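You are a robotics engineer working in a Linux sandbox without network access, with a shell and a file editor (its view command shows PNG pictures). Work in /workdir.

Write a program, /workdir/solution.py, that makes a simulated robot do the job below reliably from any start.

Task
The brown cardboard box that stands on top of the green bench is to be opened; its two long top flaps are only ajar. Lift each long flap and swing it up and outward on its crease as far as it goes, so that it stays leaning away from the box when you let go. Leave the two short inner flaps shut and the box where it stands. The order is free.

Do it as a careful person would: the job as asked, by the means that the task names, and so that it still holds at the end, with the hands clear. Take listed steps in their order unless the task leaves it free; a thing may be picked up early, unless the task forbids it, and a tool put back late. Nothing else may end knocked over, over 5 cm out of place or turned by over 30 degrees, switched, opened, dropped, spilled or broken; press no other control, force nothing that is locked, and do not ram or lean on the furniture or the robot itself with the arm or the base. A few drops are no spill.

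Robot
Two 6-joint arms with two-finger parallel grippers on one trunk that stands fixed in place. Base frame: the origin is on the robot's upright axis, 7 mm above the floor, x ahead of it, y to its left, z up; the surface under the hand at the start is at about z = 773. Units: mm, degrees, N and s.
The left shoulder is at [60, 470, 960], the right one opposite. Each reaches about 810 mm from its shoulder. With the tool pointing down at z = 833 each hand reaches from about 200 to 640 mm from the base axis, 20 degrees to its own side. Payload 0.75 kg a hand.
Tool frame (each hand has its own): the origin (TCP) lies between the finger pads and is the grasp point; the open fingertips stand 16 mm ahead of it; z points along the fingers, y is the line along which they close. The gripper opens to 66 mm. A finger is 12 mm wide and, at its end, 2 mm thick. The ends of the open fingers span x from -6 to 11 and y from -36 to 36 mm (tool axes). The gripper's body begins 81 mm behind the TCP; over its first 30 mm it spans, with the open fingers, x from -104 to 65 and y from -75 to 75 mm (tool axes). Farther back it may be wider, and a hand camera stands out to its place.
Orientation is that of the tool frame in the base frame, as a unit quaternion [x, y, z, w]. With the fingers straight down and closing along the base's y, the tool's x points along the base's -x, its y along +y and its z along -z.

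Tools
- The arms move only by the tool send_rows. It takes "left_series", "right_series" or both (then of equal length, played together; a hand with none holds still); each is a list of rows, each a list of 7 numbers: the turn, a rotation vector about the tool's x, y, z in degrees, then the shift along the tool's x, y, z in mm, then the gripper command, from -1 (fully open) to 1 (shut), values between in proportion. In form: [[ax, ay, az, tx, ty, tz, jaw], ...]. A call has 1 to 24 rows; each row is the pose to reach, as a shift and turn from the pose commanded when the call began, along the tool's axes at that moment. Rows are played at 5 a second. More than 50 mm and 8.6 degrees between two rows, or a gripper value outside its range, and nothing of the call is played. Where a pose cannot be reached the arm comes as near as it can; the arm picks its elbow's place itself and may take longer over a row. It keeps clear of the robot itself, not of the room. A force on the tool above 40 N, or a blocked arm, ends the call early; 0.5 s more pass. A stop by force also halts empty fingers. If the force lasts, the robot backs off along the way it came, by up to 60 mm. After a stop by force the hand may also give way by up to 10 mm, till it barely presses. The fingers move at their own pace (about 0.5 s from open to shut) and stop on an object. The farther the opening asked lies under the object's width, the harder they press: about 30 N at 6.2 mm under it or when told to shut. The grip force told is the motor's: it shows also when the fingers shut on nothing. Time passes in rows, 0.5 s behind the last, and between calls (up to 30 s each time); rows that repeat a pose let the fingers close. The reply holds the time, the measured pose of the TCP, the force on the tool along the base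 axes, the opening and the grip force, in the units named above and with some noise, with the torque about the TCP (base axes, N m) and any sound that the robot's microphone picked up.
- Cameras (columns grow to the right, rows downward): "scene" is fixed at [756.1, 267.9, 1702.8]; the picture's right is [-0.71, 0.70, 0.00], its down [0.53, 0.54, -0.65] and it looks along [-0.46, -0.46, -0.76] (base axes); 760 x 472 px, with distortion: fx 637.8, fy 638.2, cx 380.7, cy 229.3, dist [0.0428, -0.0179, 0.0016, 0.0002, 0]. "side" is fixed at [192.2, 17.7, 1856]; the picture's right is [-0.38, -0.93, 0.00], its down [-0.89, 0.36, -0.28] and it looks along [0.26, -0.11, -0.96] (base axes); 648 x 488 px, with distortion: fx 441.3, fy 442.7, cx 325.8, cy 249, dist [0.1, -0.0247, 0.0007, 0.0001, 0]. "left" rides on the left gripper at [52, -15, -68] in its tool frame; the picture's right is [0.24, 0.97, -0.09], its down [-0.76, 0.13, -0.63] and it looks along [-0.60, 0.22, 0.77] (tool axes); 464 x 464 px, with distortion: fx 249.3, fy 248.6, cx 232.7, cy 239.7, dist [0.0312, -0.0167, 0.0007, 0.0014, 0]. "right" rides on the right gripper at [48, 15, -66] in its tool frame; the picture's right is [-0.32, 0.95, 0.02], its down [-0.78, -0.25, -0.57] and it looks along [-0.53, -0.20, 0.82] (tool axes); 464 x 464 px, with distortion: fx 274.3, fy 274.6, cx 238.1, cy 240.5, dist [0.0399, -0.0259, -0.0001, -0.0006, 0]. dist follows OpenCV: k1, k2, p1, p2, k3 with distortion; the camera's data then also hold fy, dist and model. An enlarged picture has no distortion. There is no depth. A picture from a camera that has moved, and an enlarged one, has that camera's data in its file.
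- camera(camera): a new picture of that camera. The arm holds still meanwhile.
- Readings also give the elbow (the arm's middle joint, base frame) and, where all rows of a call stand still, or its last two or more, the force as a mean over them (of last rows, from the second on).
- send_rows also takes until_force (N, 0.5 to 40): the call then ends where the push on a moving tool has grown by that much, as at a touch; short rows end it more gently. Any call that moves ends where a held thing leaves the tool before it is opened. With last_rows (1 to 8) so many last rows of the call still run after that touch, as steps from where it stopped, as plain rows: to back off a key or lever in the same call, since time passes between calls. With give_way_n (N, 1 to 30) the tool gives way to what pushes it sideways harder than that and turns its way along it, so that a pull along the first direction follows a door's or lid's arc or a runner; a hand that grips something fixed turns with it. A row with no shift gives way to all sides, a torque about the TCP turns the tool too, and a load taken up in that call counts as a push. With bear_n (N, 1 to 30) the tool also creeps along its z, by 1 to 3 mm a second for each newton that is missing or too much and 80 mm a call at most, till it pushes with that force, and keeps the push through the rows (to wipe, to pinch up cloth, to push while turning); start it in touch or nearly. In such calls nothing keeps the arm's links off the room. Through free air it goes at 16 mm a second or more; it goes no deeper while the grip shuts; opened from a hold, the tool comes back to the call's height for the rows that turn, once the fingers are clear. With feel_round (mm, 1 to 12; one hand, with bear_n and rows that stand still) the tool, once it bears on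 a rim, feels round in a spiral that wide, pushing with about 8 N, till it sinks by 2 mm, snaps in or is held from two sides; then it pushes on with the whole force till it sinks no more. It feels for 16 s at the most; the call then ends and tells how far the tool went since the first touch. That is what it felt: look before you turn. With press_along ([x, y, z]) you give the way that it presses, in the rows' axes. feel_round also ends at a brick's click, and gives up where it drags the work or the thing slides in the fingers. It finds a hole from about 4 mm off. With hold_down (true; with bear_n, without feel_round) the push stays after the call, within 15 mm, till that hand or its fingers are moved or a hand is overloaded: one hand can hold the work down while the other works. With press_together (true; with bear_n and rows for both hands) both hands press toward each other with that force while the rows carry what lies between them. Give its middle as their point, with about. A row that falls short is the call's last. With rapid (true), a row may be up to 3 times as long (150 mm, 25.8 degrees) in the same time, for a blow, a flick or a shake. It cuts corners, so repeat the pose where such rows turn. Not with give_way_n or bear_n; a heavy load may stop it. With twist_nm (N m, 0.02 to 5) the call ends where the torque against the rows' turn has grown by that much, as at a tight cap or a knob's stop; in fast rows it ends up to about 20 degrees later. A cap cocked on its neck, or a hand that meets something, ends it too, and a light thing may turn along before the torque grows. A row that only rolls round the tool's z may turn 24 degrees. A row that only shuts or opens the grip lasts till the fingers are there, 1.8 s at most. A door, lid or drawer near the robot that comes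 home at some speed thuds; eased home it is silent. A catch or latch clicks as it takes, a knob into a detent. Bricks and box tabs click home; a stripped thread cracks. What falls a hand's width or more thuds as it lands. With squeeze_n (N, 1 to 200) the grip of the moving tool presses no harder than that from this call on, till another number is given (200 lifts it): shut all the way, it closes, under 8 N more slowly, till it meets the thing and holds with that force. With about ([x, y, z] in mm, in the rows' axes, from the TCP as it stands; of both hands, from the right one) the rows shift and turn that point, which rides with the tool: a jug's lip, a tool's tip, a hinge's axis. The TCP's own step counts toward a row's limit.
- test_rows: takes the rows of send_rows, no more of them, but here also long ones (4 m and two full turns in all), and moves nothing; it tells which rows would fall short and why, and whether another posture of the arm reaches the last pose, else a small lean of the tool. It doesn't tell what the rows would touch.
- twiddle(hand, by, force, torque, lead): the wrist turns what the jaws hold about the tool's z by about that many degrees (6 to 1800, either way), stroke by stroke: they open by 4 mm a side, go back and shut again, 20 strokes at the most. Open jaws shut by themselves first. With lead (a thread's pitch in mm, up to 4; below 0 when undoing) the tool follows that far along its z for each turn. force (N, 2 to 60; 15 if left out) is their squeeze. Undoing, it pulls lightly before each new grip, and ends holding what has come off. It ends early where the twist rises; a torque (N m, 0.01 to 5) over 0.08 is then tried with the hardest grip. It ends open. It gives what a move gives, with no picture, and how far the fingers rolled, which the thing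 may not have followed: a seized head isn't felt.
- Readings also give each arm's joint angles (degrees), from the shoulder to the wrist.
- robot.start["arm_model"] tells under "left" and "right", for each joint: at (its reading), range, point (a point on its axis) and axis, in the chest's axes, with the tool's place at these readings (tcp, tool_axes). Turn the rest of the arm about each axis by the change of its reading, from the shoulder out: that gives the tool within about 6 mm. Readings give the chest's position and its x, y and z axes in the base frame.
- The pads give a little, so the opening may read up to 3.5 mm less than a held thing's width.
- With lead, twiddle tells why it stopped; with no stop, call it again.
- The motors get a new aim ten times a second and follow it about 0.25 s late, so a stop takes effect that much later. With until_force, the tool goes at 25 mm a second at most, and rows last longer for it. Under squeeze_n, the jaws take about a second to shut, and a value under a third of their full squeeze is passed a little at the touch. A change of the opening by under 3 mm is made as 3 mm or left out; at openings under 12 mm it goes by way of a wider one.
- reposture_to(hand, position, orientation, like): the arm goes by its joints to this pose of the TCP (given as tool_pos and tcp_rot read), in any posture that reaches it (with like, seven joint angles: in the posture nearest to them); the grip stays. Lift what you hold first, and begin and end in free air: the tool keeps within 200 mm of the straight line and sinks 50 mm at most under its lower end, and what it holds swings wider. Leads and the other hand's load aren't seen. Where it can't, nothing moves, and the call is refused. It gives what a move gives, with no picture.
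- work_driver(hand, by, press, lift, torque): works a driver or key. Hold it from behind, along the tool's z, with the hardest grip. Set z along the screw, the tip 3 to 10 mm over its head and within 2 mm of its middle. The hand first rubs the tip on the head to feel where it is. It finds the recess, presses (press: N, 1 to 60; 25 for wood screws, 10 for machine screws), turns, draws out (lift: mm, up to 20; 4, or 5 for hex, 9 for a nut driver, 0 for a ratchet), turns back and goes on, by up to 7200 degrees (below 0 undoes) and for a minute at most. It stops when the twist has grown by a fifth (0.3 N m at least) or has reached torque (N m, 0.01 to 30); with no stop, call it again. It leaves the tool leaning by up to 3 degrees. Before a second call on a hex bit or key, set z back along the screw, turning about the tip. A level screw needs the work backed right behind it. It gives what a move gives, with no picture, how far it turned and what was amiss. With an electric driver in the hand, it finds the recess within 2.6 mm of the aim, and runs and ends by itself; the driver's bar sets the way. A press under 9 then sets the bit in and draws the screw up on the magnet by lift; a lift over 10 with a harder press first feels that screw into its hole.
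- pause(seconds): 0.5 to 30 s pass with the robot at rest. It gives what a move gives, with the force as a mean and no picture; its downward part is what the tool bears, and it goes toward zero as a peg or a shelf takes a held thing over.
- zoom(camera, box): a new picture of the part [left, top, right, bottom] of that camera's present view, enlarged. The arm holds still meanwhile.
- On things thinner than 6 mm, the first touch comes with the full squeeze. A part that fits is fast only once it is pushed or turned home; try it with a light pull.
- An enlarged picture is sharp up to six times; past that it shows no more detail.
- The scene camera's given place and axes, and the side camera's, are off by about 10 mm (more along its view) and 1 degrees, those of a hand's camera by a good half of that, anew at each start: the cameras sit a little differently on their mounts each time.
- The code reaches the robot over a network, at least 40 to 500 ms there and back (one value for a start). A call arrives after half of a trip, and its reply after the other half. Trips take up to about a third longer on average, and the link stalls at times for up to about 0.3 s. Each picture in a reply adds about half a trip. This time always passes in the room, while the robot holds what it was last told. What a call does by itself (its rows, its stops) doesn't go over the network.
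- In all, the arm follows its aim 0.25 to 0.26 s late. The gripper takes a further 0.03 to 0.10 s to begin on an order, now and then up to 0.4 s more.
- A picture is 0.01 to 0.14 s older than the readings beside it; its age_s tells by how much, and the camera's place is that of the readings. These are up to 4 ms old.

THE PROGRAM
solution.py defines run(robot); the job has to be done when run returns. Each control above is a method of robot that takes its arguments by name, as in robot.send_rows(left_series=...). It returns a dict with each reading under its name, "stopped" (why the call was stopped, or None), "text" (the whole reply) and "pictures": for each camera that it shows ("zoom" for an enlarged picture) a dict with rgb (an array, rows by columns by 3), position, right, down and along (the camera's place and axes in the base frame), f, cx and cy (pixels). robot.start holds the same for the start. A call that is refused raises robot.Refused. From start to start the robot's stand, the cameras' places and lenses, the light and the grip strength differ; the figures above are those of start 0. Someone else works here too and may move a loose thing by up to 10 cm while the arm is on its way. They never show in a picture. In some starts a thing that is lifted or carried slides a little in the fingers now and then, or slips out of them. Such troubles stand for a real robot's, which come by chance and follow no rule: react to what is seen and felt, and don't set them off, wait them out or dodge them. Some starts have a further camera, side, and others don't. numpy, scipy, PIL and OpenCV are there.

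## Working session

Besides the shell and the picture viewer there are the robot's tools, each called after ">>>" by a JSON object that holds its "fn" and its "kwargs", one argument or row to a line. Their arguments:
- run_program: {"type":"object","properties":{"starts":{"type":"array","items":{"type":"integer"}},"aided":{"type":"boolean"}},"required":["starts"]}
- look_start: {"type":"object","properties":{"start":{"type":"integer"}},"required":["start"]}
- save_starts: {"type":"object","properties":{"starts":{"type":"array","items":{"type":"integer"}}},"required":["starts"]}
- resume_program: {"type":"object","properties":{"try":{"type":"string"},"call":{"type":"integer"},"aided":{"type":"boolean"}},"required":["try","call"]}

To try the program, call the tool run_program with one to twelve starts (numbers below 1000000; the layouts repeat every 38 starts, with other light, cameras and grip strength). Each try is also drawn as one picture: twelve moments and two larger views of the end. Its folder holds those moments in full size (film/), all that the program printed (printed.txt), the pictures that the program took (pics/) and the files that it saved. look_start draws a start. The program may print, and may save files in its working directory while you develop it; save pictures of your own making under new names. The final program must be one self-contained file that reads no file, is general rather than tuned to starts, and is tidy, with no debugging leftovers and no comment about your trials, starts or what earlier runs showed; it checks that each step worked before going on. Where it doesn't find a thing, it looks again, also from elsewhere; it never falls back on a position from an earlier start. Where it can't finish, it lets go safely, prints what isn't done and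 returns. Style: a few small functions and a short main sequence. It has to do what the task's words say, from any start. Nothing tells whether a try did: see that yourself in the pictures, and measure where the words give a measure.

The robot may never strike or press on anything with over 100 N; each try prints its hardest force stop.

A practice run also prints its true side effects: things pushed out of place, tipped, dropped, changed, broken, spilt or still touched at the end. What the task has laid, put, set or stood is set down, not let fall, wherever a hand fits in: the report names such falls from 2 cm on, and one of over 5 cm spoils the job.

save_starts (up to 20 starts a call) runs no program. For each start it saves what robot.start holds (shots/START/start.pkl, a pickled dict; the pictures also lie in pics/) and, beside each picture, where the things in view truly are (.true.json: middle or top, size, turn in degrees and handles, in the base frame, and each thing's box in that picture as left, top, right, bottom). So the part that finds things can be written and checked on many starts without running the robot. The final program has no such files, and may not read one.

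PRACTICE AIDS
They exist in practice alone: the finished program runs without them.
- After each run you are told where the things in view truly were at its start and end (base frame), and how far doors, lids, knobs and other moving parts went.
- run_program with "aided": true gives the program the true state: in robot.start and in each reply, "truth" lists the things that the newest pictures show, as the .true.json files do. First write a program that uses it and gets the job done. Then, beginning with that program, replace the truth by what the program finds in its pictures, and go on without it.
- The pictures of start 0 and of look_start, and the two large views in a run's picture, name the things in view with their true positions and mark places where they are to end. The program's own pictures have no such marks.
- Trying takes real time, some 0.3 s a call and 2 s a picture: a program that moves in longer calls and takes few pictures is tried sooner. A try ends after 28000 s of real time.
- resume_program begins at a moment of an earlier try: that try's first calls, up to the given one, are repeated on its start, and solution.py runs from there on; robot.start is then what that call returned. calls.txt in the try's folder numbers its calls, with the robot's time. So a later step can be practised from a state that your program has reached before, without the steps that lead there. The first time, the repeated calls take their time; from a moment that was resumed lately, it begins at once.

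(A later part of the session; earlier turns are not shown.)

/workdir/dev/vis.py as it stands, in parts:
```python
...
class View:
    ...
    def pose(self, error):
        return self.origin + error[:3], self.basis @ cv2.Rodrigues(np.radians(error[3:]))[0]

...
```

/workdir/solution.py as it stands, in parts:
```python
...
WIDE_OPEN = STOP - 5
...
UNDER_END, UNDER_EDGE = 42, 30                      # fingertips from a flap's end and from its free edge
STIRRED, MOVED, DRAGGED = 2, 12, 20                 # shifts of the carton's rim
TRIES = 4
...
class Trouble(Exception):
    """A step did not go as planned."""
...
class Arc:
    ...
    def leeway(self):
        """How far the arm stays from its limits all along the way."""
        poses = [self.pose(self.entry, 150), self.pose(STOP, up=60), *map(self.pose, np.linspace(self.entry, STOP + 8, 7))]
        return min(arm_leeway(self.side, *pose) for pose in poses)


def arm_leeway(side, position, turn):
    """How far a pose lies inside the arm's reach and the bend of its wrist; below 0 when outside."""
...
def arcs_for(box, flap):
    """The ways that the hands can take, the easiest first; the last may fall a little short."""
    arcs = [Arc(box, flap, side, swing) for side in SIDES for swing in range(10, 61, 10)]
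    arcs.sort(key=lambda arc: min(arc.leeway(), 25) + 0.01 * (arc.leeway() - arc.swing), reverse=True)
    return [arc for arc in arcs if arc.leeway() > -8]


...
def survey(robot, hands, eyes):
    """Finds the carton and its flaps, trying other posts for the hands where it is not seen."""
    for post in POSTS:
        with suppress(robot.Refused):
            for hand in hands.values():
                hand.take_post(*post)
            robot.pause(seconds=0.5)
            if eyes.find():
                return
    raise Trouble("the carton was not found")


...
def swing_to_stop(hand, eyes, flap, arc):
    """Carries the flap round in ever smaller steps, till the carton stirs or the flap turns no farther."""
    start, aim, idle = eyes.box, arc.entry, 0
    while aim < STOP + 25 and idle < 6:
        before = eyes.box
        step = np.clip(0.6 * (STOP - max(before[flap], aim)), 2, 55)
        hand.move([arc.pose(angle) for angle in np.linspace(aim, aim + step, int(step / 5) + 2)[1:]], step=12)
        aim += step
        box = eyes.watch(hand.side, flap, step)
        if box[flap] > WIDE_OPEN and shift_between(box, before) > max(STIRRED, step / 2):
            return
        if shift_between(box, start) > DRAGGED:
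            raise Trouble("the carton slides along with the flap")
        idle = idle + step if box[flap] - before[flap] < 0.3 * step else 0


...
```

```bash
cd /workdir && tail -32 runs/014_start230/log.txt | cut -c1-100; python3 - <<'E'
import sys; sys.path.insert(0,'dev')
import numpy as np, sol_v3 as S
for b in ([470,-23,910,27,0,.96,30,50.],[496,-27,917,-1,0,.96,30,50.],[503,-71,911,-10,0,.96,30,50.]):
  b=np.array(b)
  for a in S.arcs_for(b,S.FRONT)[:4]:
    print(a.side,a.swing,round(a.leeway()),[round(S.arm_leeway(a.side,*a.pose(a.entry,*k))) for k in ((170,120),(160,50),(130,0),(75,0),(0,0))],[round(S.arm_leeway(a.side,*a.pose(58,*k))) for k in ((0,0),(10,45),(120,85))])
  print()
E
```

```text
  watch 37.7 [473.9 -20.1 905.6  26.1   0.8   0.9  30.9  27.5] 2.2
  watch 17.0 [473.4 -20.2 906.3  26.2   0.3   0.9  30.   50.9] 1.9
find fails
find fails
find True [469.4 -18.8 908.1  25.9  -0.    0.9  28.1  51.4]
(6, 2) left 60 40
  watch 0 [469.6 -18.8 908.1  25.8   0.    0.9  28.2  51.1] 0.3
  tip [0. 0. 0.]
  watch 0 [469.6 -18.7 908.1  25.9   0.    0.9  28.2  50.9] 0.2
  watch 0 [469.7 -18.7 908.1  25.8   0.1   0.9  28.3  50.8] 0.2
  watch 19.0 [469.6 -18.6 908.1  25.8   0.    0.9  28.3  50.8] 0.1
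find True [469.5 -18.4 908.6  26.   -0.    0.9  28.9  50.3]
(7, 2) left 60 1
find fails
find True [471.  -20.2 909.5  26.3  -0.    0.9  29.6  51.8]
(6, 3) left 30 18
  watch 0 [471.1 -20.1 909.7  26.4  -0.2   0.9  29.5  53.5] 0.7
  tip [10.  0.  1.]
  watch 0 [471.1 -20.1 909.7  26.4  -0.2   0.9  29.4  53. ] 0.1
  watch 0 [471.  -20.1 909.7  26.4  -0.2   0.9  29.4  52.8] 0.1
  watch 18.3 [471.  -20.1 909.7  26.3  -0.2   0.9  29.4  52.7] 0.2
find fails
find fails
find True [470.  -18.8 907.9  25.9  -0.    0.9  29.1  51.1]
(7, 3) left 50 -5
  watch 0 [470.  -18.8 907.9  25.9  -0.    0.9  29.   51.1] 0.1
  tip [ 5.  6. -3.]
  watch 0 [470.  -18.8 907.9  25.9  -0.    0.9  29.   51.1] 0.1
  watch 0 [470.  -18.9 907.9  25.9  -0.    0.9  29.   51.3] 0.1
  watch 5.2 [470.1 -18.8 907.8  25.9   0.    0.9  29.1  50.7] 0.3
  watch 5.6 [470.1 -18.8 907.8  25.9   0.    0.9  29.1  50.6] 0.1
find True [469.5 -18.1 909.   26.   -0.    0.9  29.7  50.4]
left 10 14 [38, 33, 27, 21, 14] [17, 19, 30]
left 20 3 [28, 22, 17, 11, 4] [4, 6, 18]
left 60 1 [5, -2, 3, 6, 10] [16, 17, 10]
left 50 -6 [1, -14, -5, -4, -1] [4, 4, -3]

right 40 14 [22, 36, 33, 28, 22] [18, 18, 23]
left 50 6 [23, 26, 20, 15, 11] [9, 10, 20]
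right 50 5 [31, 29, 23, 17, 11] [6, 11, 21]
right 30 4 [11, 25, 32, 30, 22] [12, 8, 11]

right 30 22 [40, 44, 38, 33, 25] [22, 26, 38]
right 20 18 [28, 43, 48, 43, 36] [26, 22, 26]
right 40 10 [40, 34, 29, 22, 15] [10, 13, 26]
right 10 5 [16, 30, 37, 34, 26] [12, 9, 11]
```

```bash
cd /workdir && python3 - <<'E'
s=open('dev/sol_v3.py').read()
def rep(a,b):
    global s
    assert s.count(a)==1,(s.count(a),a)
    s=s.replace(a,b)
rep('''        idle = idle + step if box[flap] - before[flap] < 0.3 * step else 0
''','''        caught_up = box[flap] > WIDE_OPEN or aim > box[flap] + 5
        idle = idle + step if caught_up and box[flap] - before[flap] < 0.3 * step else 0
''')
rep('"""The ways that the hands can take, the easiest first; the last may fall a little short."""','"""The two easiest ways that the hands can take, unless they fall well short."""')
rep("for arc in arcs if arc.leeway() > -8]","for arc in arcs[:2] if arc.leeway() > -8]")
open('dev/sol_v4.py','w').write(s)
E
cat dev/sol_v4.py dev/inject.py > solution.py
```

```text
(no output)
```

>>> {"fn": "run_program", "kwargs": {
  "starts": [230,233,237,238]
}}

```text
start 230: the program ran to its end; ended at 202 s after 217 calls; force stops 0; side effects: none; picture: runs/015_start230/film.png
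truly, at the start (base frame, mm): cardboard box back flap middle [400.0, -59.0, 956.0], turned to -48.1 degrees (shut -90.0, open 60.0); cardboard box front flap middle [541.0, 12.0, 956.0], turned to -48.1 degrees (shut -90.0, open 60.0); cardboard box right flap middle [425.0, 66.0, 910.0], turned to -90.0 degrees (shut -90.0, open 60.0); cardboard box left flap middle [515.0, -113.0, 910.0], turned to -90.0 degrees (shut -90.0, open 60.0); cardboard box middle [470.0, -23.0, 842.0], turned 117.0 degrees
truly, at the end (base frame, mm): cardboard box back flap middle [311.0, -104.0, 945.0], turned to 60.0 degrees (shut -90.0, open 60.0); cardboard box front flap middle [630.0, 56.0, 945.0], turned to 60.0 degrees (shut -90.0, open 60.0)
truly, parts that move: cardboard box back flap turns from -90 (shut) to 60 (open) degrees: -48.1 at the start, -48.1 to 60 on the way, 60 at the end; cardboard box front flap turns from -90 (shut) to 60 (open) degrees: -48.1 at the start, -48.1 to 60 on the way, 60 at the end; cardboard box right flap turns from -90 (shut) to 60 (open) degrees: -90 at the start, -90 to -90 on the way, -90 at the end; cardboard box left flap turns from -90 (shut) to 60 (open) degrees: -90 at the start, -90 to -90 on the way, -90 at the end; finished handle number eleven power button slides from 0 (shut) to 1 (open) mm: -0 at the start, -0 to -0 on the way, -0 at the end; finished handle number eleven mode button slides from 0 (shut) to 1 (open) mm: -0 at the start, -0 to -0 on the way, -0 at the end; finished handle number eleven plus button slides from 0 (shut) to 1 (open) mm: -0 at the start, -0 to -0 on the way, -0 at the end; finished handle number eleven minus button slides from 0 (shut) to 1 (open) mm: -0 at the start, -0 to -0 on the way,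 -0 at the end
Letting go of the near long flap: the carton has moved.
Letting go of the far long flap: injected.
Letting go of the near long flap: injected.
Letting go of the far long flap: injected.
The near long flap leans outward by 61 degrees.
The far long flap leans outward by 61 degrees.

start 233: the program ran to its end; ended at 179 s after 210 calls; force stops 0; side effects: none; picture: runs/015_start233/film.png
truly, at the start (base frame, mm): cardboard box back flap middle [416.0, -25.0, 963.0], turned to -48.1 degrees (shut -90.0, open 60.0); cardboard box front flap middle [575.0, -28.0, 963.0], turned to -48.1 degrees (shut -90.0, open 60.0); cardboard box left flap middle [494.0, -128.0, 917.0], turned to -90.0 degrees (shut -90.0, open 60.0); cardboard box right flap middle [498.0, 75.0, 917.0], turned to -90.0 degrees (shut -90.0, open 60.0); cardboard box middle [496.0, -27.0, 848.0], turned 89.0 degrees
truly, at the end (base frame, mm): cardboard box back flap middle [315.0, -23.0, 953.0], turned to 60.0 degrees (shut -90.0, open 60.0); cardboard box front flap middle [677.0, -30.0, 953.0], turned to 60.0 degrees (shut -90.0, open 60.0)
truly, parts that move: cardboard box back flap turns from -90 (shut) to 60 (open) degrees: -48.1 at the start, -48.2 to 60 on the way, 60 at the end; cardboard box front flap turns from -90 (shut) to 60 (open) degrees: -48.1 at the start, -48.1 to 60 on the way, 60 at the end; cardboard box left flap turns from -90 (shut) to 60 (open) degrees: -90 at the start, -90 to -90 on the way, -90 at the end; cardboard box right flap turns from -90 (shut) to 60 (open) degrees: -90 at the start, -90 to -90 on the way, -90 at the end; finished handle number eleven power button slides from 0 (shut) to 1 (open)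 mm: -0 at the start, -0 to -0 on the way, -0 at the end; finished handle number eleven mode button slides from 0 (shut) to 1 (open) mm: -0 at the start, -0 to -0 on the way, -0 at the end; finished handle number eleven plus button slides from 0 (shut) to 1 (open) mm: -0 at the start, -0 to -0 on the way, -0 at the end; finished handle number eleven minus button slides from 0 (shut) to 1 (open) mm: -0 at the start, -0 to -0 on the way, -0 at the end
Letting go of the near long flap: the carton has moved.
Letting go of the far long flap: injected.
Letting go of the near long flap: injected.
Letting go of the far long flap: injected.
The near long flap leans outward by 60 degrees.
The far long flap leans outward by 59 degrees.

start 237: the program ran to its end; ended at 187 s after 209 calls; force stops 0; side effects: none; picture: runs/015_start237/film.png
truly, at the start (base frame, mm): cardboard box back flap middle [382.0, 10.0, 979.0], turned to -48.2 degrees (shut -90.0, open 60.0); cardboard box front flap middle [551.0, 10.0, 979.0], turned to -48.2 degrees (shut -90.0, open 60.0); cardboard box left flap middle [466.0, -98.0, 930.0], turned to -90.0 degrees (shut -90.0, open 60.0); cardboard box right flap middle [466.0, 118.0, 930.0], turned to -90.0 degrees (shut -90.0, open 60.0); cardboard box middle [466.0, 10.0, 858.0], turned 90.0 degrees
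truly, at the end (base frame, mm): cardboard box back flap middle [273.0, 23.0, 968.0], turned to 60.0 degrees (shut -90.0, open 60.0); cardboard box front flap middle [656.0, 8.0, 968.0], turned to 60.0 degrees (shut -90.0, open 60.0)
truly, parts that move: cardboard box back flap turns from -90 (shut) to 60 (open) degrees: -48.2 at the start, -48.3 to 60 on the way, 60 at the end; cardboard box front flap turns from -90 (shut) to 60 (open) degrees: -48.2 at the start, -48.2 to 60 on the way, 60 at the end; cardboard box left flap turns from -90 (shut) to 60 (open) degrees: -90 at the start, -90 to -90 on the way, -90 at the end; cardboard box right flap turns from -90 (shut) to 60 (open) degrees: -90 at the start, -90 to -90 on the way, -90 at the end; finished handle number eleven power button slides from 0 (shut) to 1 (open) mm: -0 at the start, -0 to -0 on the way, -0 at the end; finished handle number eleven mode button slides from 0 (shut) to 1 (open) mm: -0 at the start, -0 to -0 on the way, -0 at the end; finished handle number eleven plus button slides from 0 (shut) to 1 (open) mm: -0 at the start, -0 to -0 on the way, -0 at the end; finished handle number eleven minus button slides from 0 (shut) to 1 (open) mm: -0 at the start, -0 to -0 on the way, -0 at the end
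Letting go of the near long flap: the carton has moved.
Letting go of the far long flap: injected.
Letting go of the near long flap: injected.
Letting go of the far long flap: injected.
The near long flap leans outward by 60 degrees.
The far long flap leans outward by 60 degrees.

start 238: the program ran to its end; ended at 227 s after 220 calls; force stops 0; side effects: none; picture: runs/015_start238/film.png
truly, at the start (base frame, mm): cardboard box back flap middle [390.0, 120.0, 980.0], turned to -48.3 degrees (shut -90.0, open 60.0); cardboard box front flap middle [559.0, 103.0, 980.0], turned to -48.3 degrees (shut -90.0, open 60.0); cardboard box right flap middle [485.0, 219.0, 931.0], turned to -90.0 degrees (shut -90.0, open 60.0); cardboard box left flap middle [464.0, 4.0, 931.0], turned to -90.0 degrees (shut -90.0, open 60.0); cardboard box middle [474.0, 111.0, 858.0], turned 84.0 degrees
truly, at the end (base frame, mm): cardboard box back flap middle [283.0, 131.0, 969.0], turned to 60.0 degrees (shut -90.0, open 60.0); cardboard box front flap middle [666.0, 93.0, 969.0], turned to 60.0 degrees (shut -90.0, open 60.0); cardboard box right flap middle [485.0, 219.0, 931.0], turned to -90.0 degrees (shut -90.0, open 60.0)
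truly, parts that move: cardboard box back flap turns from -90 (shut) to 60 (open) degrees: -48.3 at the start, -48.3 to 60 on the way, 60 at the end; cardboard box front flap turns from -90 (shut) to 60 (open) degrees: -48.3 at the start, -48.3 to 60 on the way, 60 at the end; cardboard box right flap turns from -90 (shut) to 60 (open) degrees: -90 at the start, -90 to -90 on the way, -90 at the end; cardboard box left flap turns from -90 (shut) to 60 (open) degrees: -90 at the start, -90 to -90 on the way, -90 at the end; finished handle number eleven power button slides from 0 (shut) to 1 (open) mm: -0 at the start, -0 to -0 on the way, -0 at the end; finished handle number eleven mode button slides from 0 (shut) to 1 (open) mm: -0 at the start, -0 to -0 on the way, -0 at the end; finished handle number eleven plus button slides from 0 (shut) to 1 (open) mm: -0 at the start, -0 to -0 on the way, -0 at the end; finished handle number eleven minus button slides from 0 (shut) to 1 (open) mm: -0 at the start, -0 to -0 on the way, -0 at the end
Letting go of the near long flap: the carton has moved.
Letting go of the far long flap: injected.
Letting go of the near long flap: injected.
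Letting go of the far long flap: injected.
The near long flap leans outward by 60 degrees.
The far long flap leans outward by 60 degrees.
```

```bash
cd /workdir && python3 - <<'E'
s=open('dev/sol_v4.py').read()
def rep(a,b):
    global s
    assert s.count(a)==1,(s.count(a),a)
    s=s.replace(a,b)
rep("with suppress(robot.Refused):","with suppress(Trouble, robot.Refused):")
rep('raise Trouble("the carton was not found")','raise Trouble("no post gives a clear view of the carton")')
rep("STIRRED, MOVED, DRAGGED = 2, 12, 20                 # shifts of the carton's rim","STIRRED, MOVED, DRAGGED = 2, 12, 20                 # mm that the carton's rim has shifted")
open('dev/sol_v5.py','w').write(s)
open('solution.py','w').write(s)
E
python3 -c "import solution"; python3 -m pyflakes solution.py 2>&1 | head; grep -n "DEBUG\|LOG\|open(" solution.py; awk 'length>125' solution.py; wc -l solution.py; sed -n 1,60p solution.py
```

```text
python3.13: No module named pyflakes
        self.reply = self.robot.reposture_to(hand=self.side, position=post[0].tolist(), orientation=post[1].as_quat().tolist())
485 solution.py
"""Opens the two long flaps of the carton on the bench.

The carton is found by fitting a model of its edges to the pictures. For each flap, one hand slips
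its shut fingers under it from the carton's end and carries it round its crease up to the stop,
while the other hand's camera and the fixed cameras watch the flap and the carton.
"""
from collections import namedtuple
from contextlib import suppress

import cv2
import numpy as np
from scipy.spatial.transform import Rotation

UP = np.array([0.0, 0.0, 1.0])
SIDES = {"left": 1, "right": -1}

# A carton is a vector: x, y, z of the middle of its rim, then the entries named here.
# Flap angles are degrees from upright: below 0 over the carton, above 0 leaning away from it.
YAW, ROCK, SCALE, BACK, FRONT = range(3, 8)
FLAPS = {BACK: "near long flap", FRONT: "far long flap"}
SIZE = np.array([268.0, 348.0, 142.0])              # width, length and height at scale 1
BENCH = 773                                         # nominal height; the fit finds the true one
ANY_CARTON = np.array([0, 0, BENCH + SIZE[2], 0, 0, 1, -45, -45])
STOP = 60                                           # about where a crease stops its flap
WIDE_OPEN = STOP - 5

# How far each entry of a carton may be off, in a new search, while it is watched, and when it is known.
SEARCHED = np.array([100, 100, 30, 45, 0.01, 0.06, 20, 20])
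WATCHED = np.array([10, 10, 4, 4, 2, 1e-4, 15, 15])
KNOWN = np.full(8, 1e-4)
REACHES = (40, 40, 28, 20, 14, 10, 8, 6, 4, 3, 3)   # pixels searched across the edges, round by round
FINE_REACH = 14                                     # from here on, edges inside the outline count too
GOOD_SHARE = 0.5                                    # of a view's edge points, matched in a good fit

# The model's faces (a corner and its two neighbours) and edges, as numbers of corners().
FACES = np.array([(0, 1, 5), (10, 11, 15), (0, 1, 10), (5, 6, 15), (1, 6, 11), (2, 3, 12), (7, 8, 17)])
END_EDGES = [(0, 1), (5, 6), (0, 5), (1, 6), (2, 3), (7, 8), (4, 9)]
EDGES = END_EDGES + [(a + 10, b + 10) for a, b in END_EDGES] + [(a, a + 10) for a in (0, 1, 3, 5, 6, 8)]
RIM = [1, 6, 11, 16]
TANGENTS = np.repeat([np.eye(20)[b] - np.eye(20)[a] for a, b in EDGES], 12, axis=0)
POINTS = np.maximum(-TANGENTS, 0) + TANGENTS * np.tile(np.linspace(0.07, 0.93, 12), len(EDGES))[:, None]

# Where the hands wait and watch (x, y to their own side, z, downward slope of the fingers).
POSTS = [(450, 450, 1180, 0.33), (420, 500, 1230, 0.3), (480, 400, 1230, 0.5)]
SHOULDER = np.array([60.0, 470.0, 960.0])
ARM, WRIST_TO_TCP, TCP_TO_TIP = 606, 200, 16
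OPEN, SHUT = -1.0, 1.0
UNDER_END, UNDER_EDGE = 42, 30                      # fingertips from a flap's end and from its free edge
STIRRED, MOVED, DRAGGED = 2, 12, 20                 # mm that the carton's rim has shifted
TRIES = 4

Fit = namedtuple("Fit", "box errors share")


class Trouble(Exception):
    """A step did not go as planned."""


def unit(v):
    return v / np.linalg.norm(v, axis=-1, keepdims=True)
```

>>> {"fn": "run_program", "kwargs": {
  "starts": [392,393,394,395,396,397,398,399,400,401,402,403]
}}

```text
start 392: the program ran to its end; ended at 79 s after 115 calls; force stops 0; side effects: none; picture: runs/016_start392/film.png
truly, at the start (base frame, mm): cardboard box back flap middle [398.0, -48.0, 964.0], turned to -48.2 degrees (shut -90.0, open 60.0); cardboard box front flap middle [565.0, -65.0, 964.0], turned to -48.2 degrees (shut -90.0, open 60.0); cardboard box left flap middle [471.0, -163.0, 915.0], turned to -90.0 degrees (shut -90.0, open 60.0); cardboard box right flap middle [492.0, 50.0, 915.0], turned to -90.0 degrees (shut -90.0, open 60.0); cardboard box middle [481.0, -57.0, 843.0], turned 84.0 degrees
truly, at the end (base frame, mm): cardboard box back flap middle [291.0, -40.0, 953.0], turned to 60.0 degrees (shut -90.0, open 60.0); cardboard box front flap middle [670.0, -75.0, 953.0], turned to 60.0 degrees (shut -90.0, open 60.0); cardboard box left flap middle [471.0, -164.0, 915.0], turned to -90.0 degrees (shut -90.0, open 60.0)
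truly, parts that move: cardboard box back flap turns from -90 (shut) to 60 (open) degrees: -48.2 at the start, -48.2 to 60 on the way, 60 at the end; cardboard box front flap turns from -90 (shut) to 60 (open) degrees: -48.2 at the start, -48.5 to 60 on the way, 60 at the end; cardboard box left flap turns from -90 (shut) to 60 (open) degrees: -90 at the start, -90 to -90 on the way, -90 at the end; cardboard box right flap turns from -90 (shut) to 60 (open) degrees: -90 at the start, -90 to -90 on the way, -90 at the end; finished handle number eleven plus button slides from 0 (shut) to 1 (open) mm: -0 at the start, -0 to -0 on the way, -0 at the end; finished handle number eleven mode button slides from 0 (shut) to 1 (open) mm: -0 at the start, -0 to -0 on the way, -0 at the end; finished handle number eleven minus button slides from 0 (shut) to 1 (open) mm: -0 at the start, -0 to -0 on the way, -0 at the end; finished handle number eleven power button slides from 0 (shut) to 1 (open) mm: -0 at the start, -0 to -0 on the way, -0 at the end
The near long flap leans outward by 60 degrees.
The far long flap leans outward by 60 degrees.

start 393: the program ran to its end; ended at 121 s after 114 calls; force stops 0; side effects: none; picture: runs/016_start393/film.png
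truly, at the start (base frame, mm): cardboard box back flap middle [366.0, 6.0, 977.0], turned to -48.2 degrees (shut -90.0, open 60.0); cardboard box front flap middle [531.0, 27.0, 977.0], turned to -48.2 degrees (shut -90.0, open 60.0); cardboard box right flap middle [435.0, 121.0, 929.0], turned to -90.0 degrees (shut -90.0, open 60.0); cardboard box left flap middle [462.0, -88.0, 929.0], turned to -90.0 degrees (shut -90.0, open 60.0); cardboard box middle [449.0, 16.0, 858.0], turned 97.0 degrees
truly, at the end (base frame, mm): cardboard box back flap middle [262.0, -8.0, 966.0], turned to 60.0 degrees (shut -90.0, open 60.0); cardboard box front flap middle [635.0, 40.0, 966.0], turned to 60.0 degrees (shut -90.0, open 60.0); cardboard box right flap middle [435.0, 121.0, 929.0], turned to -90.0 degrees (shut -90.0, open 60.0); cardboard box left flap middle [462.0, -88.0, 929.0], turned to -90.0 degrees (shut -90.0, open 60.0)
truly, parts that move: cardboard box back flap turns from -90 (shut) to 60 (open) degrees: -48.2 at the start, -48.2 to 60 on the way, 60 at the end; cardboard box front flap turns from -90 (shut) to 60 (open) degrees: -48.2 at the start, -48.6 to 60 on the way, 60 at the end; cardboard box right flap turns from -90 (shut) to 60 (open) degrees: -90 at the start, -90 to -90 on the way, -90 at the end; cardboard box left flap turns from -90 (shut) to 60 (open) degrees: -90 at the start, -90 to -90 on the way, -90 at the end; finished handle number eleven minus button slides from 0 (shut) to 1 (open) mm: -0 at the start, -0 to -0 on the way, -0 at the end; finished handle number eleven plus button slides from 0 (shut) to 1 (open) mm: -0 at the start, -0 to -0 on the way, -0 at the end; finished handle number eleven mode button slides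 from 0 (shut) to 1 (open) mm: -0 at the start, -0 to -0 on the way, -0 at the end; finished handle number eleven power button slides from 0 (shut) to 1 (open) mm: -0 at the start, -0 to -0 on the way, -0 at the end
The near long flap leans outward by 60 degrees.
The far long flap leans outward by 60 degrees.

start 394: the program ran to its end; ended at 75 s after 115 calls; force stops 0; side effects: none; picture: runs/016_start394/film.png
truly, at the start (base frame, mm): cardboard box back flap middle [384.0, -1.0, 967.0], turned to -48.1 degrees (shut -90.0, open 60.0); cardboard box front flap middle [539.0, 28.0, 967.0], turned to -48.1 degrees (shut -90.0, open 60.0); cardboard box right flap middle [443.0, 113.0, 920.0], turned to -90.0 degrees (shut -90.0, open 60.0); cardboard box left flap middle [480.0, -86.0, 920.0], turned to -90.0 degrees (shut -90.0, open 60.0); cardboard box middle [461.0, 14.0, 852.0], turned 101.0 degrees
truly, at the end (base frame, mm): cardboard box back flap middle [285.0, -19.0, 956.0], turned to 60.0 degrees (shut -90.0, open 60.0); cardboard box front flap middle [639.0, 45.0, 956.0], turned to 60.0 degrees (shut -90.0, open 60.0); cardboard box right flap middle [444.0, 112.0, 920.0], turned to -90.0 degrees (shut -90.0, open 60.0); cardboard box left flap middle [480.0, -86.0, 920.0], turned to -90.0 degrees (shut -90.0, open 60.0)
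truly, parts that move: cardboard box back flap turns from -90 (shut) to 60 (open) degrees: -48.1 at the start, -48.1 to 60 on the way, 60 at the end; cardboard box front flap turns from -90 (shut) to 60 (open) degrees: -48.1 at the start, -48.3 to 60 on the way, 60 at the end; cardboard box right flap turns from -90 (shut) to 60 (open) degrees: -90 at the start, -90 to -90 on the way, -90 at the end; cardboard box left flap turns from -90 (shut) to 60 (open) degrees: -90 at the start, -90 to -90 on the way, -90 at the end; finished handle number eleven power button slides from 0 (shut) to 1 (open) mm: -0 at the start, -0 to -0 on the way, -0 at the end; finished handle number eleven mode button slides from 0 (shut) to 1 (open) mm: -0 at the start, -0 to -0 on the way, -0 at the end; finished handle number eleven plus button slides from 0 (shut) to 1 (open) mm: -0 at the start, -0 to -0 on the way, -0 at the end; finished handle number eleven minus button slides from 0 (shut) to 1 (open) mm: -0 at the start, -0 to -0 on the way, -0 at the end
The near long flap leans outward by 60 degrees.
The far long flap leans outward by 60 degrees.

start 395: the program ran to its end; ended at 85 s after 119 calls; force stops 0; side effects: none; picture: runs/016_start395/film.png
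truly, at the start (base frame, mm): cardboard box back flap middle [371.0, -64.0, 967.0], turned to -48.3 degrees (shut -90.0, open 60.0); cardboard box front flap middle [540.0, -83.0, 967.0], turned to -48.3 degrees (shut -90.0, open 60.0); cardboard box left flap middle [444.0, -182.0, 917.0], turned to -90.0 degrees (shut -90.0, open 60.0); cardboard box right flap middle [468.0, 34.0, 917.0], turned to -90.0 degrees (shut -90.0, open 60.0); cardboard box middle [456.0, -74.0, 844.0], turned 84.0 degrees
truly, at the end (base frame, mm): cardboard box back flap middle [264.0, -52.0, 956.0], turned to 60.0 degrees (shut -90.0, open 60.0); cardboard box front flap middle [648.0, -95.0, 956.0], turned to 60.0 degrees (shut -90.0, open 60.0); cardboard box left flap middle [444.0, -182.0, 917.0], turned to -90.0 degrees (shut -90.0, open 60.0)
truly, parts that move: cardboard box back flap turns from -90 (shut) to 60 (open) degrees: -48.3 at the start, -48.3 to 60 on the way, 60 at the end; cardboard box front flap turns from -90 (shut) to 60 (open) degrees: -48.3 at the start, -48.5 to 60 on the way, 60 at the end; cardboard box left flap turns from -90 (shut) to 60 (open) degrees: -90 at the start, -90 to -90 on the way, -90 at the end; cardboard box right flap turns from -90 (shut) to 60 (open) degrees: -90 at the start, -90 to -90 on the way, -90 at the end; finished handle number eleven power button slides from 0 (shut) to 1 (open) mm: -0 at the start, -0 to -0 on the way, -0 at the end; finished handle number eleven mode button slides from 0 (shut) to 1 (open) mm: -0 at the start, -0 to -0 on the way, -0 at the end; finished handle number eleven plus button slides from 0 (shut) to 1 (open) mm: -0 at the start, -0 to -0 on the way, -0 at the end; finished handle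 number eleven minus button slides from 0 (shut) to 1 (open) mm: -0 at the start, -0 to -0 on the way, -0 at the end
The near long flap leans outward by 59 degrees.
The far long flap leans outward by 60 degrees.

start 396: the program ran to its end; ended at 96 s after 119 calls; force stops 0; side effects: none; picture: runs/016_start396/film.png
truly, at the start (base frame, mm): cardboard box back flap middle [377.0, 91.0, 973.0], turned to -48.4 degrees (shut -90.0, open 60.0); cardboard box front flap middle [553.0, 72.0, 973.0], turned to -48.4 degrees (shut -90.0, open 60.0); cardboard box left flap middle [453.0, -30.0, 922.0], turned to -90.0 degrees (shut -90.0, open 60.0); cardboard box right flap middle [477.0, 194.0, 922.0], turned to -90.0 degrees (shut -90.0, open 60.0); cardboard box middle [465.0, 82.0, 846.0], turned 84.0 degrees
truly, at the end (base frame, mm): cardboard box back flap middle [266.0, 104.0, 962.0], turned to 60.0 degrees (shut -90.0, open 60.0); cardboard box front flap middle [665.0, 60.0, 962.0], turned to 60.0 degrees (shut -90.0, open 60.0); cardboard box right flap middle [478.0, 194.0, 922.0], turned to -90.0 degrees (shut -90.0, open 60.0)
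truly, parts that move: cardboard box back flap turns from -90 (shut) to 60 (open) degrees: -48.4 at the start, -48.4 to 60 on the way, 60 at the end; cardboard box front flap turns from -90 (shut) to 60 (open) degrees: -48.4 at the start, -48.7 to 60 on the way, 60 at the end; cardboard box left flap turns from -90 (shut) to 60 (open) degrees: -90 at the start, -90 to -90 on the way, -90 at the end; cardboard box right flap turns from -90 (shut) to 60 (open) degrees: -90 at the start, -90 to -90 on the way, -90 at the end; finished handle number eleven minus button slides from 0 (shut) to 1 (open) mm: -0 at the start, -0 to -0 on the way, -0 at the end; finished handle number eleven plus button slides from 0 (shut) to 1 (open) mm: -0 at the start, -0 to -0 on the way, -0 at the end; finished handle number eleven mode button slides from 0 (shut) to 1 (open) mm: -0 at the start, -0 to -0 on the way, -0 at the end; finished handle number eleven power button slides from 0 (shut) to 1 (open) mm: -0 at the start, -0 to -0 on the way, -0 at the end
The near long flap leans outward by 59 degrees.
The far long flap leans outward by 60 degrees.

start 397: the program ran to its end; ended at 90 s after 109 calls; force stops 0; side effects: none; picture: runs/016_start397/film.png
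truly, at the start (base frame, mm): cardboard box back flap middle [356.0, 38.0, 963.0], turned to -48.1 degrees (shut -90.0, open 60.0); cardboard box front flap middle [513.0, 32.0, 963.0], turned to -48.1 degrees (shut -90.0, open 60.0); cardboard box left flap middle [430.0, -65.0, 917.0], turned to -90.0 degrees (shut -90.0, open 60.0); cardboard box right flap middle [439.0, 135.0, 917.0], turned to -90.0 degrees (shut -90.0, open 60.0); cardboard box middle [434.0, 35.0, 850.0], turned 88.0 degrees
truly, at the end (base frame, mm): cardboard box back flap middle [256.0, 43.0, 953.0], turned to 60.0 degrees (shut -90.0, open 60.0); cardboard box front flap middle [613.0, 27.0, 953.0], turned to 60.0 degrees (shut -90.0, open 60.0); cardboard box right flap middle [439.0, 135.0, 917.0], turned to -90.0 degrees (shut -90.0, open 60.0)
truly, parts that move: cardboard box back flap turns from -90 (shut) to 60 (open) degrees: -48.1 at the start, -48.1 to 60 on the way, 60 at the end; cardboard box front flap turns from -90 (shut) to 60 (open) degrees: -48.1 at the start, -48.4 to 60 on the way, 60 at the end; cardboard box left flap turns from -90 (shut) to 60 (open) degrees: -90 at the start, -90 to -90 on the way, -90 at the end; cardboard box right flap turns from -90 (shut) to 60 (open) degrees: -90 at the start, -90 to -90 on the way, -90 at the end; finished handle number eleven power button slides from 0 (shut) to 1 (open) mm: -0 at the start, -0 to -0 on the way, -0 at the end; finished handle number eleven mode button slides from 0 (shut) to 1 (open) mm: -0 at the start, -0 to -0 on the way, -0 at the end; finished handle number eleven plus button slides from 0 (shut) to 1 (open) mm: -0 at the start, -0 to -0 on the way, -0 at the end; finished handle number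 eleven minus button slides from 0 (shut) to 1 (open) mm: -0 at the start, -0 to -0 on the way, -0 at the end
The near long flap leans outward by 59 degrees.
The far long flap leans outward by 60 degrees.

start 398: the program ran to its end; ended at 102 s after 114 calls; force stops 0; side effects: none; picture: runs/016_start398/film.png
truly, at the start (base frame, mm): cardboard box back flap middle [351.0, -6.0, 985.0], turned to -48.3 degrees (shut -90.0, open 60.0); cardboard box front flap middle [522.0, 11.0, 985.0], turned to -48.3 degrees (shut -90.0, open 60.0); cardboard box right flap middle [426.0, 112.0, 935.0], turned to -90.0 degrees (shut -90.0, open 60.0); cardboard box left flap middle [447.0, -107.0, 935.0], turned to -90.0 degrees (shut -90.0, open 60.0); cardboard box middle [436.0, 3.0, 861.0], turned 96.0 degrees
truly, at the end (base frame, mm): cardboard box back flap middle [242.0, -16.0, 974.0], turned to 60.0 degrees (shut -90.0, open 60.0); cardboard box front flap middle [631.0, 22.0, 974.0], turned to 60.0 degrees (shut -90.0, open 60.0); cardboard box left flap middle [447.0, -107.0, 935.0], turned to -90.0 degrees (shut -90.0, open 60.0); cardboard box right flap middle [426.0, 112.0, 935.0], turned to -90.0 degrees (shut -90.0, open 60.0)
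truly, parts that move: cardboard box back flap turns from -90 (shut) to 60 (open) degrees: -48.3 at the start, -48.3 to 60 on the way, 60 at the end; cardboard box front flap turns from -90 (shut) to 60 (open) degrees: -48.3 at the start, -48.6 to 60 on the way, 60 at the end; cardboard box right flap turns from -90 (shut) to 60 (open) degrees: -90 at the start, -90 to -90 on the way, -90 at the end; cardboard box left flap turns from -90 (shut) to 60 (open) degrees: -90 at the start, -90 to -90 on the way, -90 at the end; finished handle number eleven power button slides from 0 (shut) to 1 (open) mm: -0 at the start, -0 to -0 on the way, -0 at the end; finished handle number eleven mode button slides from 0 (shut) to 1 (open) mm: -0 at the start, -0 to -0 on the way, -0 at the end; finished handle number eleven plus button slides from 0 (shut) to 1 (open) mm: -0 at the start, -0 to -0 on the way, -0 at the end; finished handle number eleven minus button slides from 0 (shut) to 1 (open) mm: -0 at the start, -0 to -0 on the way, -0 at the end
The near long flap leans outward by 60 degrees.
The far long flap leans outward by 60 degrees.

start 399: the program ran to its end; ended at 102 s after 117 calls; force stops 0; side effects: none; picture: runs/016_start399/film.png
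truly, at the start (base frame, mm): cardboard box back flap middle [384.0, 27.0, 961.0], turned to -48.1 degrees (shut -90.0, open 60.0); cardboard box front flap middle [537.0, 13.0, 961.0], turned to -48.1 degrees (shut -90.0, open 60.0); cardboard box left flap middle [452.0, -78.0, 916.0], turned to -90.0 degrees (shut -90.0, open 60.0); cardboard box right flap middle [469.0, 117.0, 916.0], turned to -90.0 degrees (shut -90.0, open 60.0); cardboard box middle [461.0, 20.0, 850.0], turned 85.0 degrees
truly, at the end (base frame, mm): cardboard box back flap middle [286.0, 33.0, 951.0], turned to 60.0 degrees (shut -90.0, open 60.0); cardboard box front flap middle [633.0, 4.0, 951.0], turned to 60.0 degrees (shut -90.0, open 60.0); cardboard box right flap middle [467.0, 116.0, 916.0], turned to -90.0 degrees (shut -90.0, open 60.0)
truly, parts that move: cardboard box back flap turns from -90 (shut) to 60 (open) degrees: -48.1 at the start, -48.1 to 60 on the way, 60 at the end; cardboard box front flap turns from -90 (shut) to 60 (open) degrees: -48.1 at the start, -48.4 to 60 on the way, 60 at the end; cardboard box left flap turns from -90 (shut) to 60 (open) degrees: -90 at the start, -90 to -90 on the way, -90 at the end; cardboard box right flap turns from -90 (shut) to 60 (open) degrees: -90 at the start, -90 to -90 on the way, -90 at the end; finished handle number eleven power button slides from 0 (shut) to 1 (open) mm: -0 at the start, -0 to -0 on the way, -0 at the end; finished handle number eleven mode button slides from 0 (shut) to 1 (open) mm: -0 at the start, -0 to -0 on the way, -0 at the end; finished handle number eleven plus button slides from 0 (shut) to 1 (open) mm: -0 at the start, -0 to -0 on the way, -0 at the end; finished handle number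 eleven minus button slides from 0 (shut) to 1 (open) mm: -0 at the start, -0 to -0 on the way, -0 at the end
The near long flap leans outward by 59 degrees.
The far long flap leans outward by 61 degrees.

start 400: the program ran to its end; ended at 140 s after 137 calls; force stops 0; side effects: none; picture: runs/016_start400/film.png
truly, at the start (base frame, mm): cardboard box back flap middle [370.0, 16.0, 978.0], turned to -48.3 degrees (shut -90.0, open 60.0); cardboard box front flap middle [539.0, -11.0, 978.0], turned to -48.3 degrees (shut -90.0, open 60.0); cardboard box left flap middle [437.0, -105.0, 928.0], turned to -90.0 degrees (shut -90.0, open 60.0); cardboard box right flap middle [471.0, 111.0, 928.0], turned to -90.0 degrees (shut -90.0, open 60.0); cardboard box middle [454.0, 3.0, 854.0], turned 81.0 degrees
truly, at the end (base frame, mm): cardboard box back flap middle [262.0, 33.0, 967.0], turned to 60.0 degrees (shut -90.0, open 60.0); cardboard box front flap middle [647.0, -27.0, 967.0], turned to 60.0 degrees (shut -90.0, open 60.0); cardboard box left flap middle [437.0, -105.0, 928.0], turned to -90.0 degrees (shut -90.0, open 60.0); cardboard box right flap middle [471.0, 111.0, 928.0], turned to -90.0 degrees (shut -90.0, open 60.0)
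truly, parts that move: cardboard box back flap turns from -90 (shut) to 60 (open) degrees: -48.3 at the start, -48.3 to 60 on the way, 60 at the end; cardboard box front flap turns from -90 (shut) to 60 (open) degrees: -48.3 at the start, -48.8 to 60 on the way, 60 at the end; cardboard box left flap turns from -90 (shut) to 60 (open) degrees: -90 at the start, -90 to -90 on the way, -90 at the end; cardboard box right flap turns from -90 (shut) to 60 (open) degrees: -90 at the start, -90 to -90 on the way, -90 at the end; finished handle number eleven power button slides from 0 (shut) to 1 (open) mm: -0 at the start, -0 to -0 on the way, -0 at the end; finished handle number eleven mode button slides from 0 (shut) to 1 (open) mm: -0 at the start, -0 to -0 on the way, -0 at the end; finished handle number eleven plus button slides from 0 (shut) to 1 (open) mm: -0 at the start, -0 to -0 on the way, -0 at the end; finished handle number eleven minus button slides from 0 (shut) to 1 (open) mm: -0 at the start, -0 to -0 on the way, -0 at the end
The near long flap leans outward by 60 degrees.
The far long flap leans outward by 60 degrees.

start 401: the program ran to its end; ended at 79 s after 110 calls; force stops 0; side effects: none; picture: runs/016_start401/film.png
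truly, at the start (base frame, mm): cardboard box back flap middle [406.0, -64.0, 983.0], turned to -48.2 degrees (shut -90.0, open 60.0); cardboard box front flap middle [574.0, -76.0, 983.0], turned to -48.2 degrees (shut -90.0, open 60.0); cardboard box left flap middle [483.0, -177.0, 934.0], turned to -90.0 degrees (shut -90.0, open 60.0); cardboard box right flap middle [498.0, 37.0, 934.0], turned to -90.0 degrees (shut -90.0, open 60.0); cardboard box middle [490.0, -70.0, 861.0], turned 86.0 degrees
truly, at the end (base frame, mm): cardboard box back flap middle [300.0, -56.0, 972.0], turned to 60.0 degrees (shut -90.0, open 60.0); cardboard box front flap middle [681.0, -84.0, 972.0], turned to 60.0 degrees (shut -90.0, open 60.0); cardboard box left flap middle [483.0, -177.0, 934.0], turned to -90.0 degrees (shut -90.0, open 60.0)
truly, parts that move: cardboard box back flap turns from -90 (shut) to 60 (open) degrees: -48.2 at the start, -48.2 to 60 on the way, 60 at the end; cardboard box front flap turns from -90 (shut) to 60 (open) degrees: -48.2 at the start, -48.5 to 60 on the way, 60 at the end; cardboard box left flap turns from -90 (shut) to 60 (open) degrees: -90 at the start, -90 to -90 on the way, -90 at the end; cardboard box right flap turns from -90 (shut) to 60 (open) degrees: -90 at the start, -90 to -90 on the way, -90 at the end; finished handle number eleven power button slides from 0 (shut) to 1 (open) mm: -0 at the start, -0 to -0 on the way, -0 at the end; finished handle number eleven mode button slides from 0 (shut) to 1 (open) mm: -0 at the start, -0 to -0 on the way, -0 at the end; finished handle number eleven plus button slides from 0 (shut) to 1 (open) mm: -0 at the start, -0 to -0 on the way, -0 at the end; finished handle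 number eleven minus button slides from 0 (shut) to 1 (open) mm: -0 at the start, -0 to -0 on the way, -0 at the end
The near long flap leans outward by 60 degrees.
The far long flap leans outward by 60 degrees.

start 402: the program ran to its end; ended at 99 s after 148 calls; force stops 0; side effects: none; picture: runs/016_start402/film.png
truly, at the start (base frame, mm): cardboard box back flap middle [369.0, -74.0, 965.0], turned to -48.1 degrees (shut -90.0, open 60.0); cardboard box front flap middle [524.0, -57.0, 965.0], turned to -48.1 degrees (shut -90.0, open 60.0); cardboard box left flap middle [458.0, -164.0, 920.0], turned to -90.0 degrees (shut -90.0, open 60.0); cardboard box right flap middle [435.0, 33.0, 920.0], turned to -90.0 degrees (shut -90.0, open 60.0); cardboard box middle [447.0, -66.0, 853.0], turned 96.0 degrees
truly, at the end (base frame, mm): cardboard box back flap middle [272.0, -94.0, 955.0], turned to 60.0 degrees (shut -90.0, open 60.0); cardboard box front flap middle [620.0, -44.0, 955.0], turned to 60.0 degrees (shut -90.0, open 60.0); cardboard box left flap middle [460.0, -167.0, 920.0], turned to -90.0 degrees (shut -90.0, open 60.0)
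truly, parts that move: cardboard box back flap turns from -90 (shut) to 60 (open) degrees: -48.1 at the start, -48.1 to 60 on the way, 60 at the end; cardboard box front flap turns from -90 (shut) to 60 (open) degrees: -48.1 at the start, -48.4 to 60 on the way, 60 at the end; cardboard box left flap turns from -90 (shut) to 60 (open) degrees: -90 at the start, -90 to -90 on the way, -90 at the end; cardboard box right flap turns from -90 (shut) to 60 (open) degrees: -90 at the start, -90 to -90 on the way, -90 at the end; finished handle number eleven power button slides from 0 (shut) to 1 (open) mm: -0 at the start, -0 to -0 on the way, -0 at the end; finished handle number eleven mode button slides from 0 (shut) to 1 (open) mm: -0 at the start, -0 to -0 on the way, -0 at the end; finished handle number eleven plus button slides from 0 (shut) to 1 (open) mm: -0 at the start, -0 to -0 on the way, -0 at the end; finished handle number eleven minus button slides from 0 (shut) to 1 (open) mm: -0 at the start, -0 to -0 on the way, -0 at the end
The near long flap leans outward by 59 degrees.
The far long flap leans outward by 60 degrees.

start 403: the program ran to its end; ended at 96 s after 126 calls; force stops 0; side effects: none; picture: runs/016_start403/film.png
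truly, at the start (base frame, mm): cardboard box back flap middle [394.0, -50.0, 979.0], turned to -48.3 degrees (shut -90.0, open 60.0); cardboard box front flap middle [566.0, -59.0, 979.0], turned to -48.3 degrees (shut -90.0, open 60.0); cardboard box left flap middle [474.0, -164.0, 929.0], turned to -90.0 degrees (shut -90.0, open 60.0); cardboard box right flap middle [486.0, 55.0, 929.0], turned to -90.0 degrees (shut -90.0, open 60.0); cardboard box middle [480.0, -54.0, 855.0], turned 87.0 degrees
truly, at the end (base frame, mm): cardboard box back flap middle [285.0, -44.0, 968.0], turned to 60.0 degrees (shut -90.0, open 60.0); cardboard box front flap middle [675.0, -65.0, 968.0], turned to 60.0 degrees (shut -90.0, open 60.0); cardboard box left flap middle [474.0, -164.0, 929.0], turned to -90.0 degrees (shut -90.0, open 60.0)
truly, parts that move: cardboard box back flap turns from -90 (shut) to 60 (open) degrees: -48.3 at the start, -48.3 to 60 on the way, 60 at the end; cardboard box front flap turns from -90 (shut) to 60 (open) degrees: -48.3 at the start, -48.6 to 60 on the way, 60 at the end; cardboard box left flap turns from -90 (shut) to 60 (open) degrees: -90 at the start, -90 to -90 on the way, -90 at the end; cardboard box right flap turns from -90 (shut) to 60 (open) degrees: -90 at the start, -90 to -90 on the way, -90 at the end; finished handle number eleven minus button slides from 0 (shut) to 1 (open) mm: -0 at the start, -0 to -0 on the way, -0 at the end; finished handle number eleven plus button slides from 0 (shut) to 1 (open) mm: -0 at the start, -0 to -0 on the way, -0 at the end; finished handle number eleven mode button slides from 0 (shut) to 1 (open) mm: -0 at the start, -0 to -0 on the way, -0 at the end; finished handle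 number eleven power button slides from 0 (shut) to 1 (open) mm: -0 at the start, -0 to -0 on the way, -0 at the end
The near long flap leans outward by 59 degrees.
The far long flap leans outward by 60 degrees.
```

View /workdir/runs/016_start402/film.png

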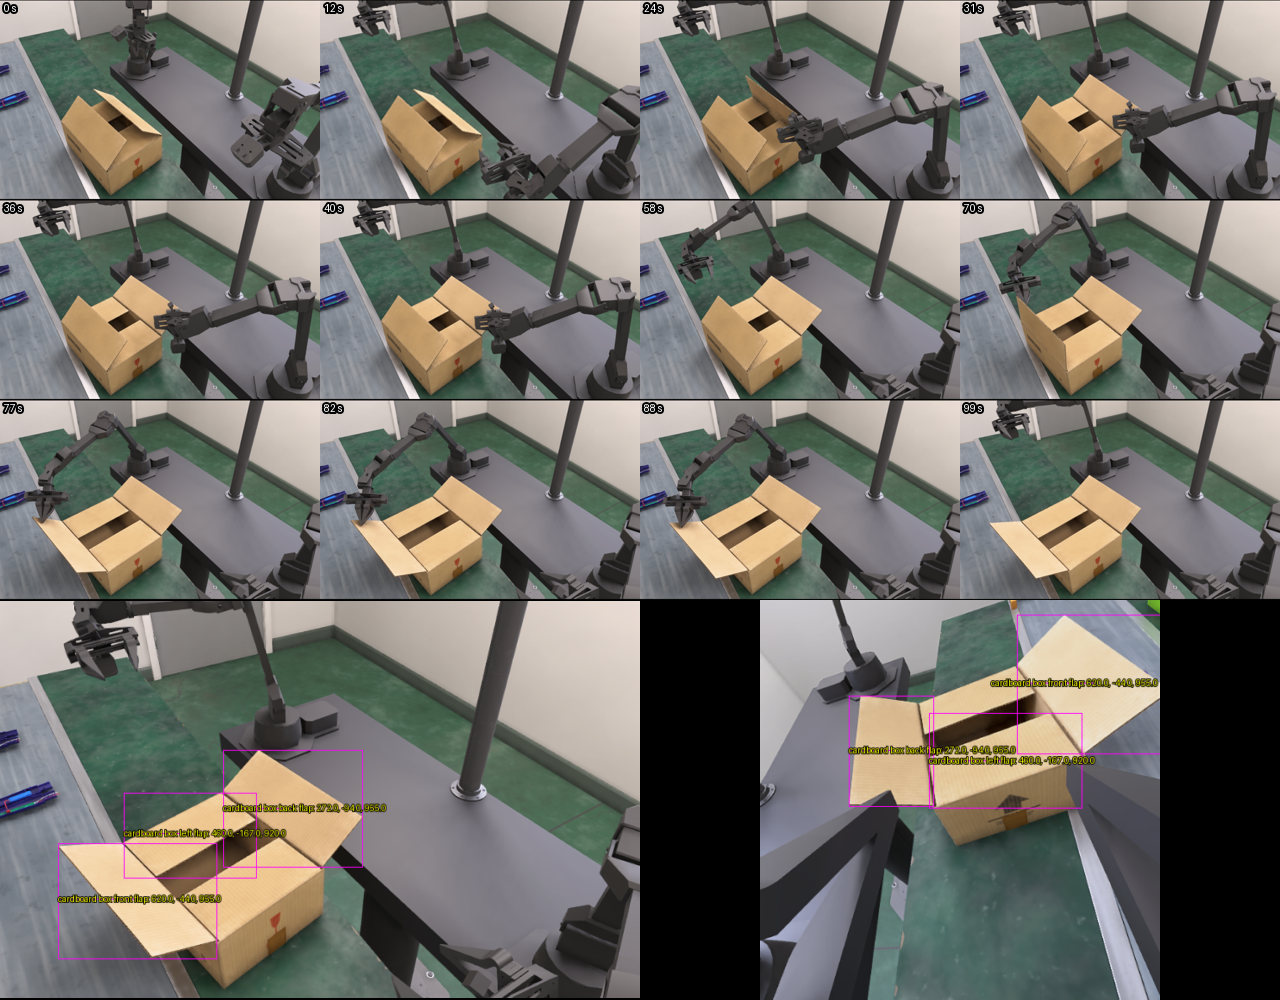

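```bash
cd /workdir && for s in 402 400; do awk '{printf "%s", substr($4,1,1)}' runs/016_start$s/calls.txt; echo; done
```

```text
rrpccccsccccssscccscccsscccscccscccscccscccscccscccscccscccscccscccsssrrpccccsccccsssscccscccsscccscccscccscccscccscccscccscccscccscccscccsssrrpcccc
rrpccccsccccssssscccscccsscccscccscccscccscccscccscccscccscccscccscccsssrrpccccsccccssscccscccsscccscccscccscccscccscccscccscccsssrrpcccc
```

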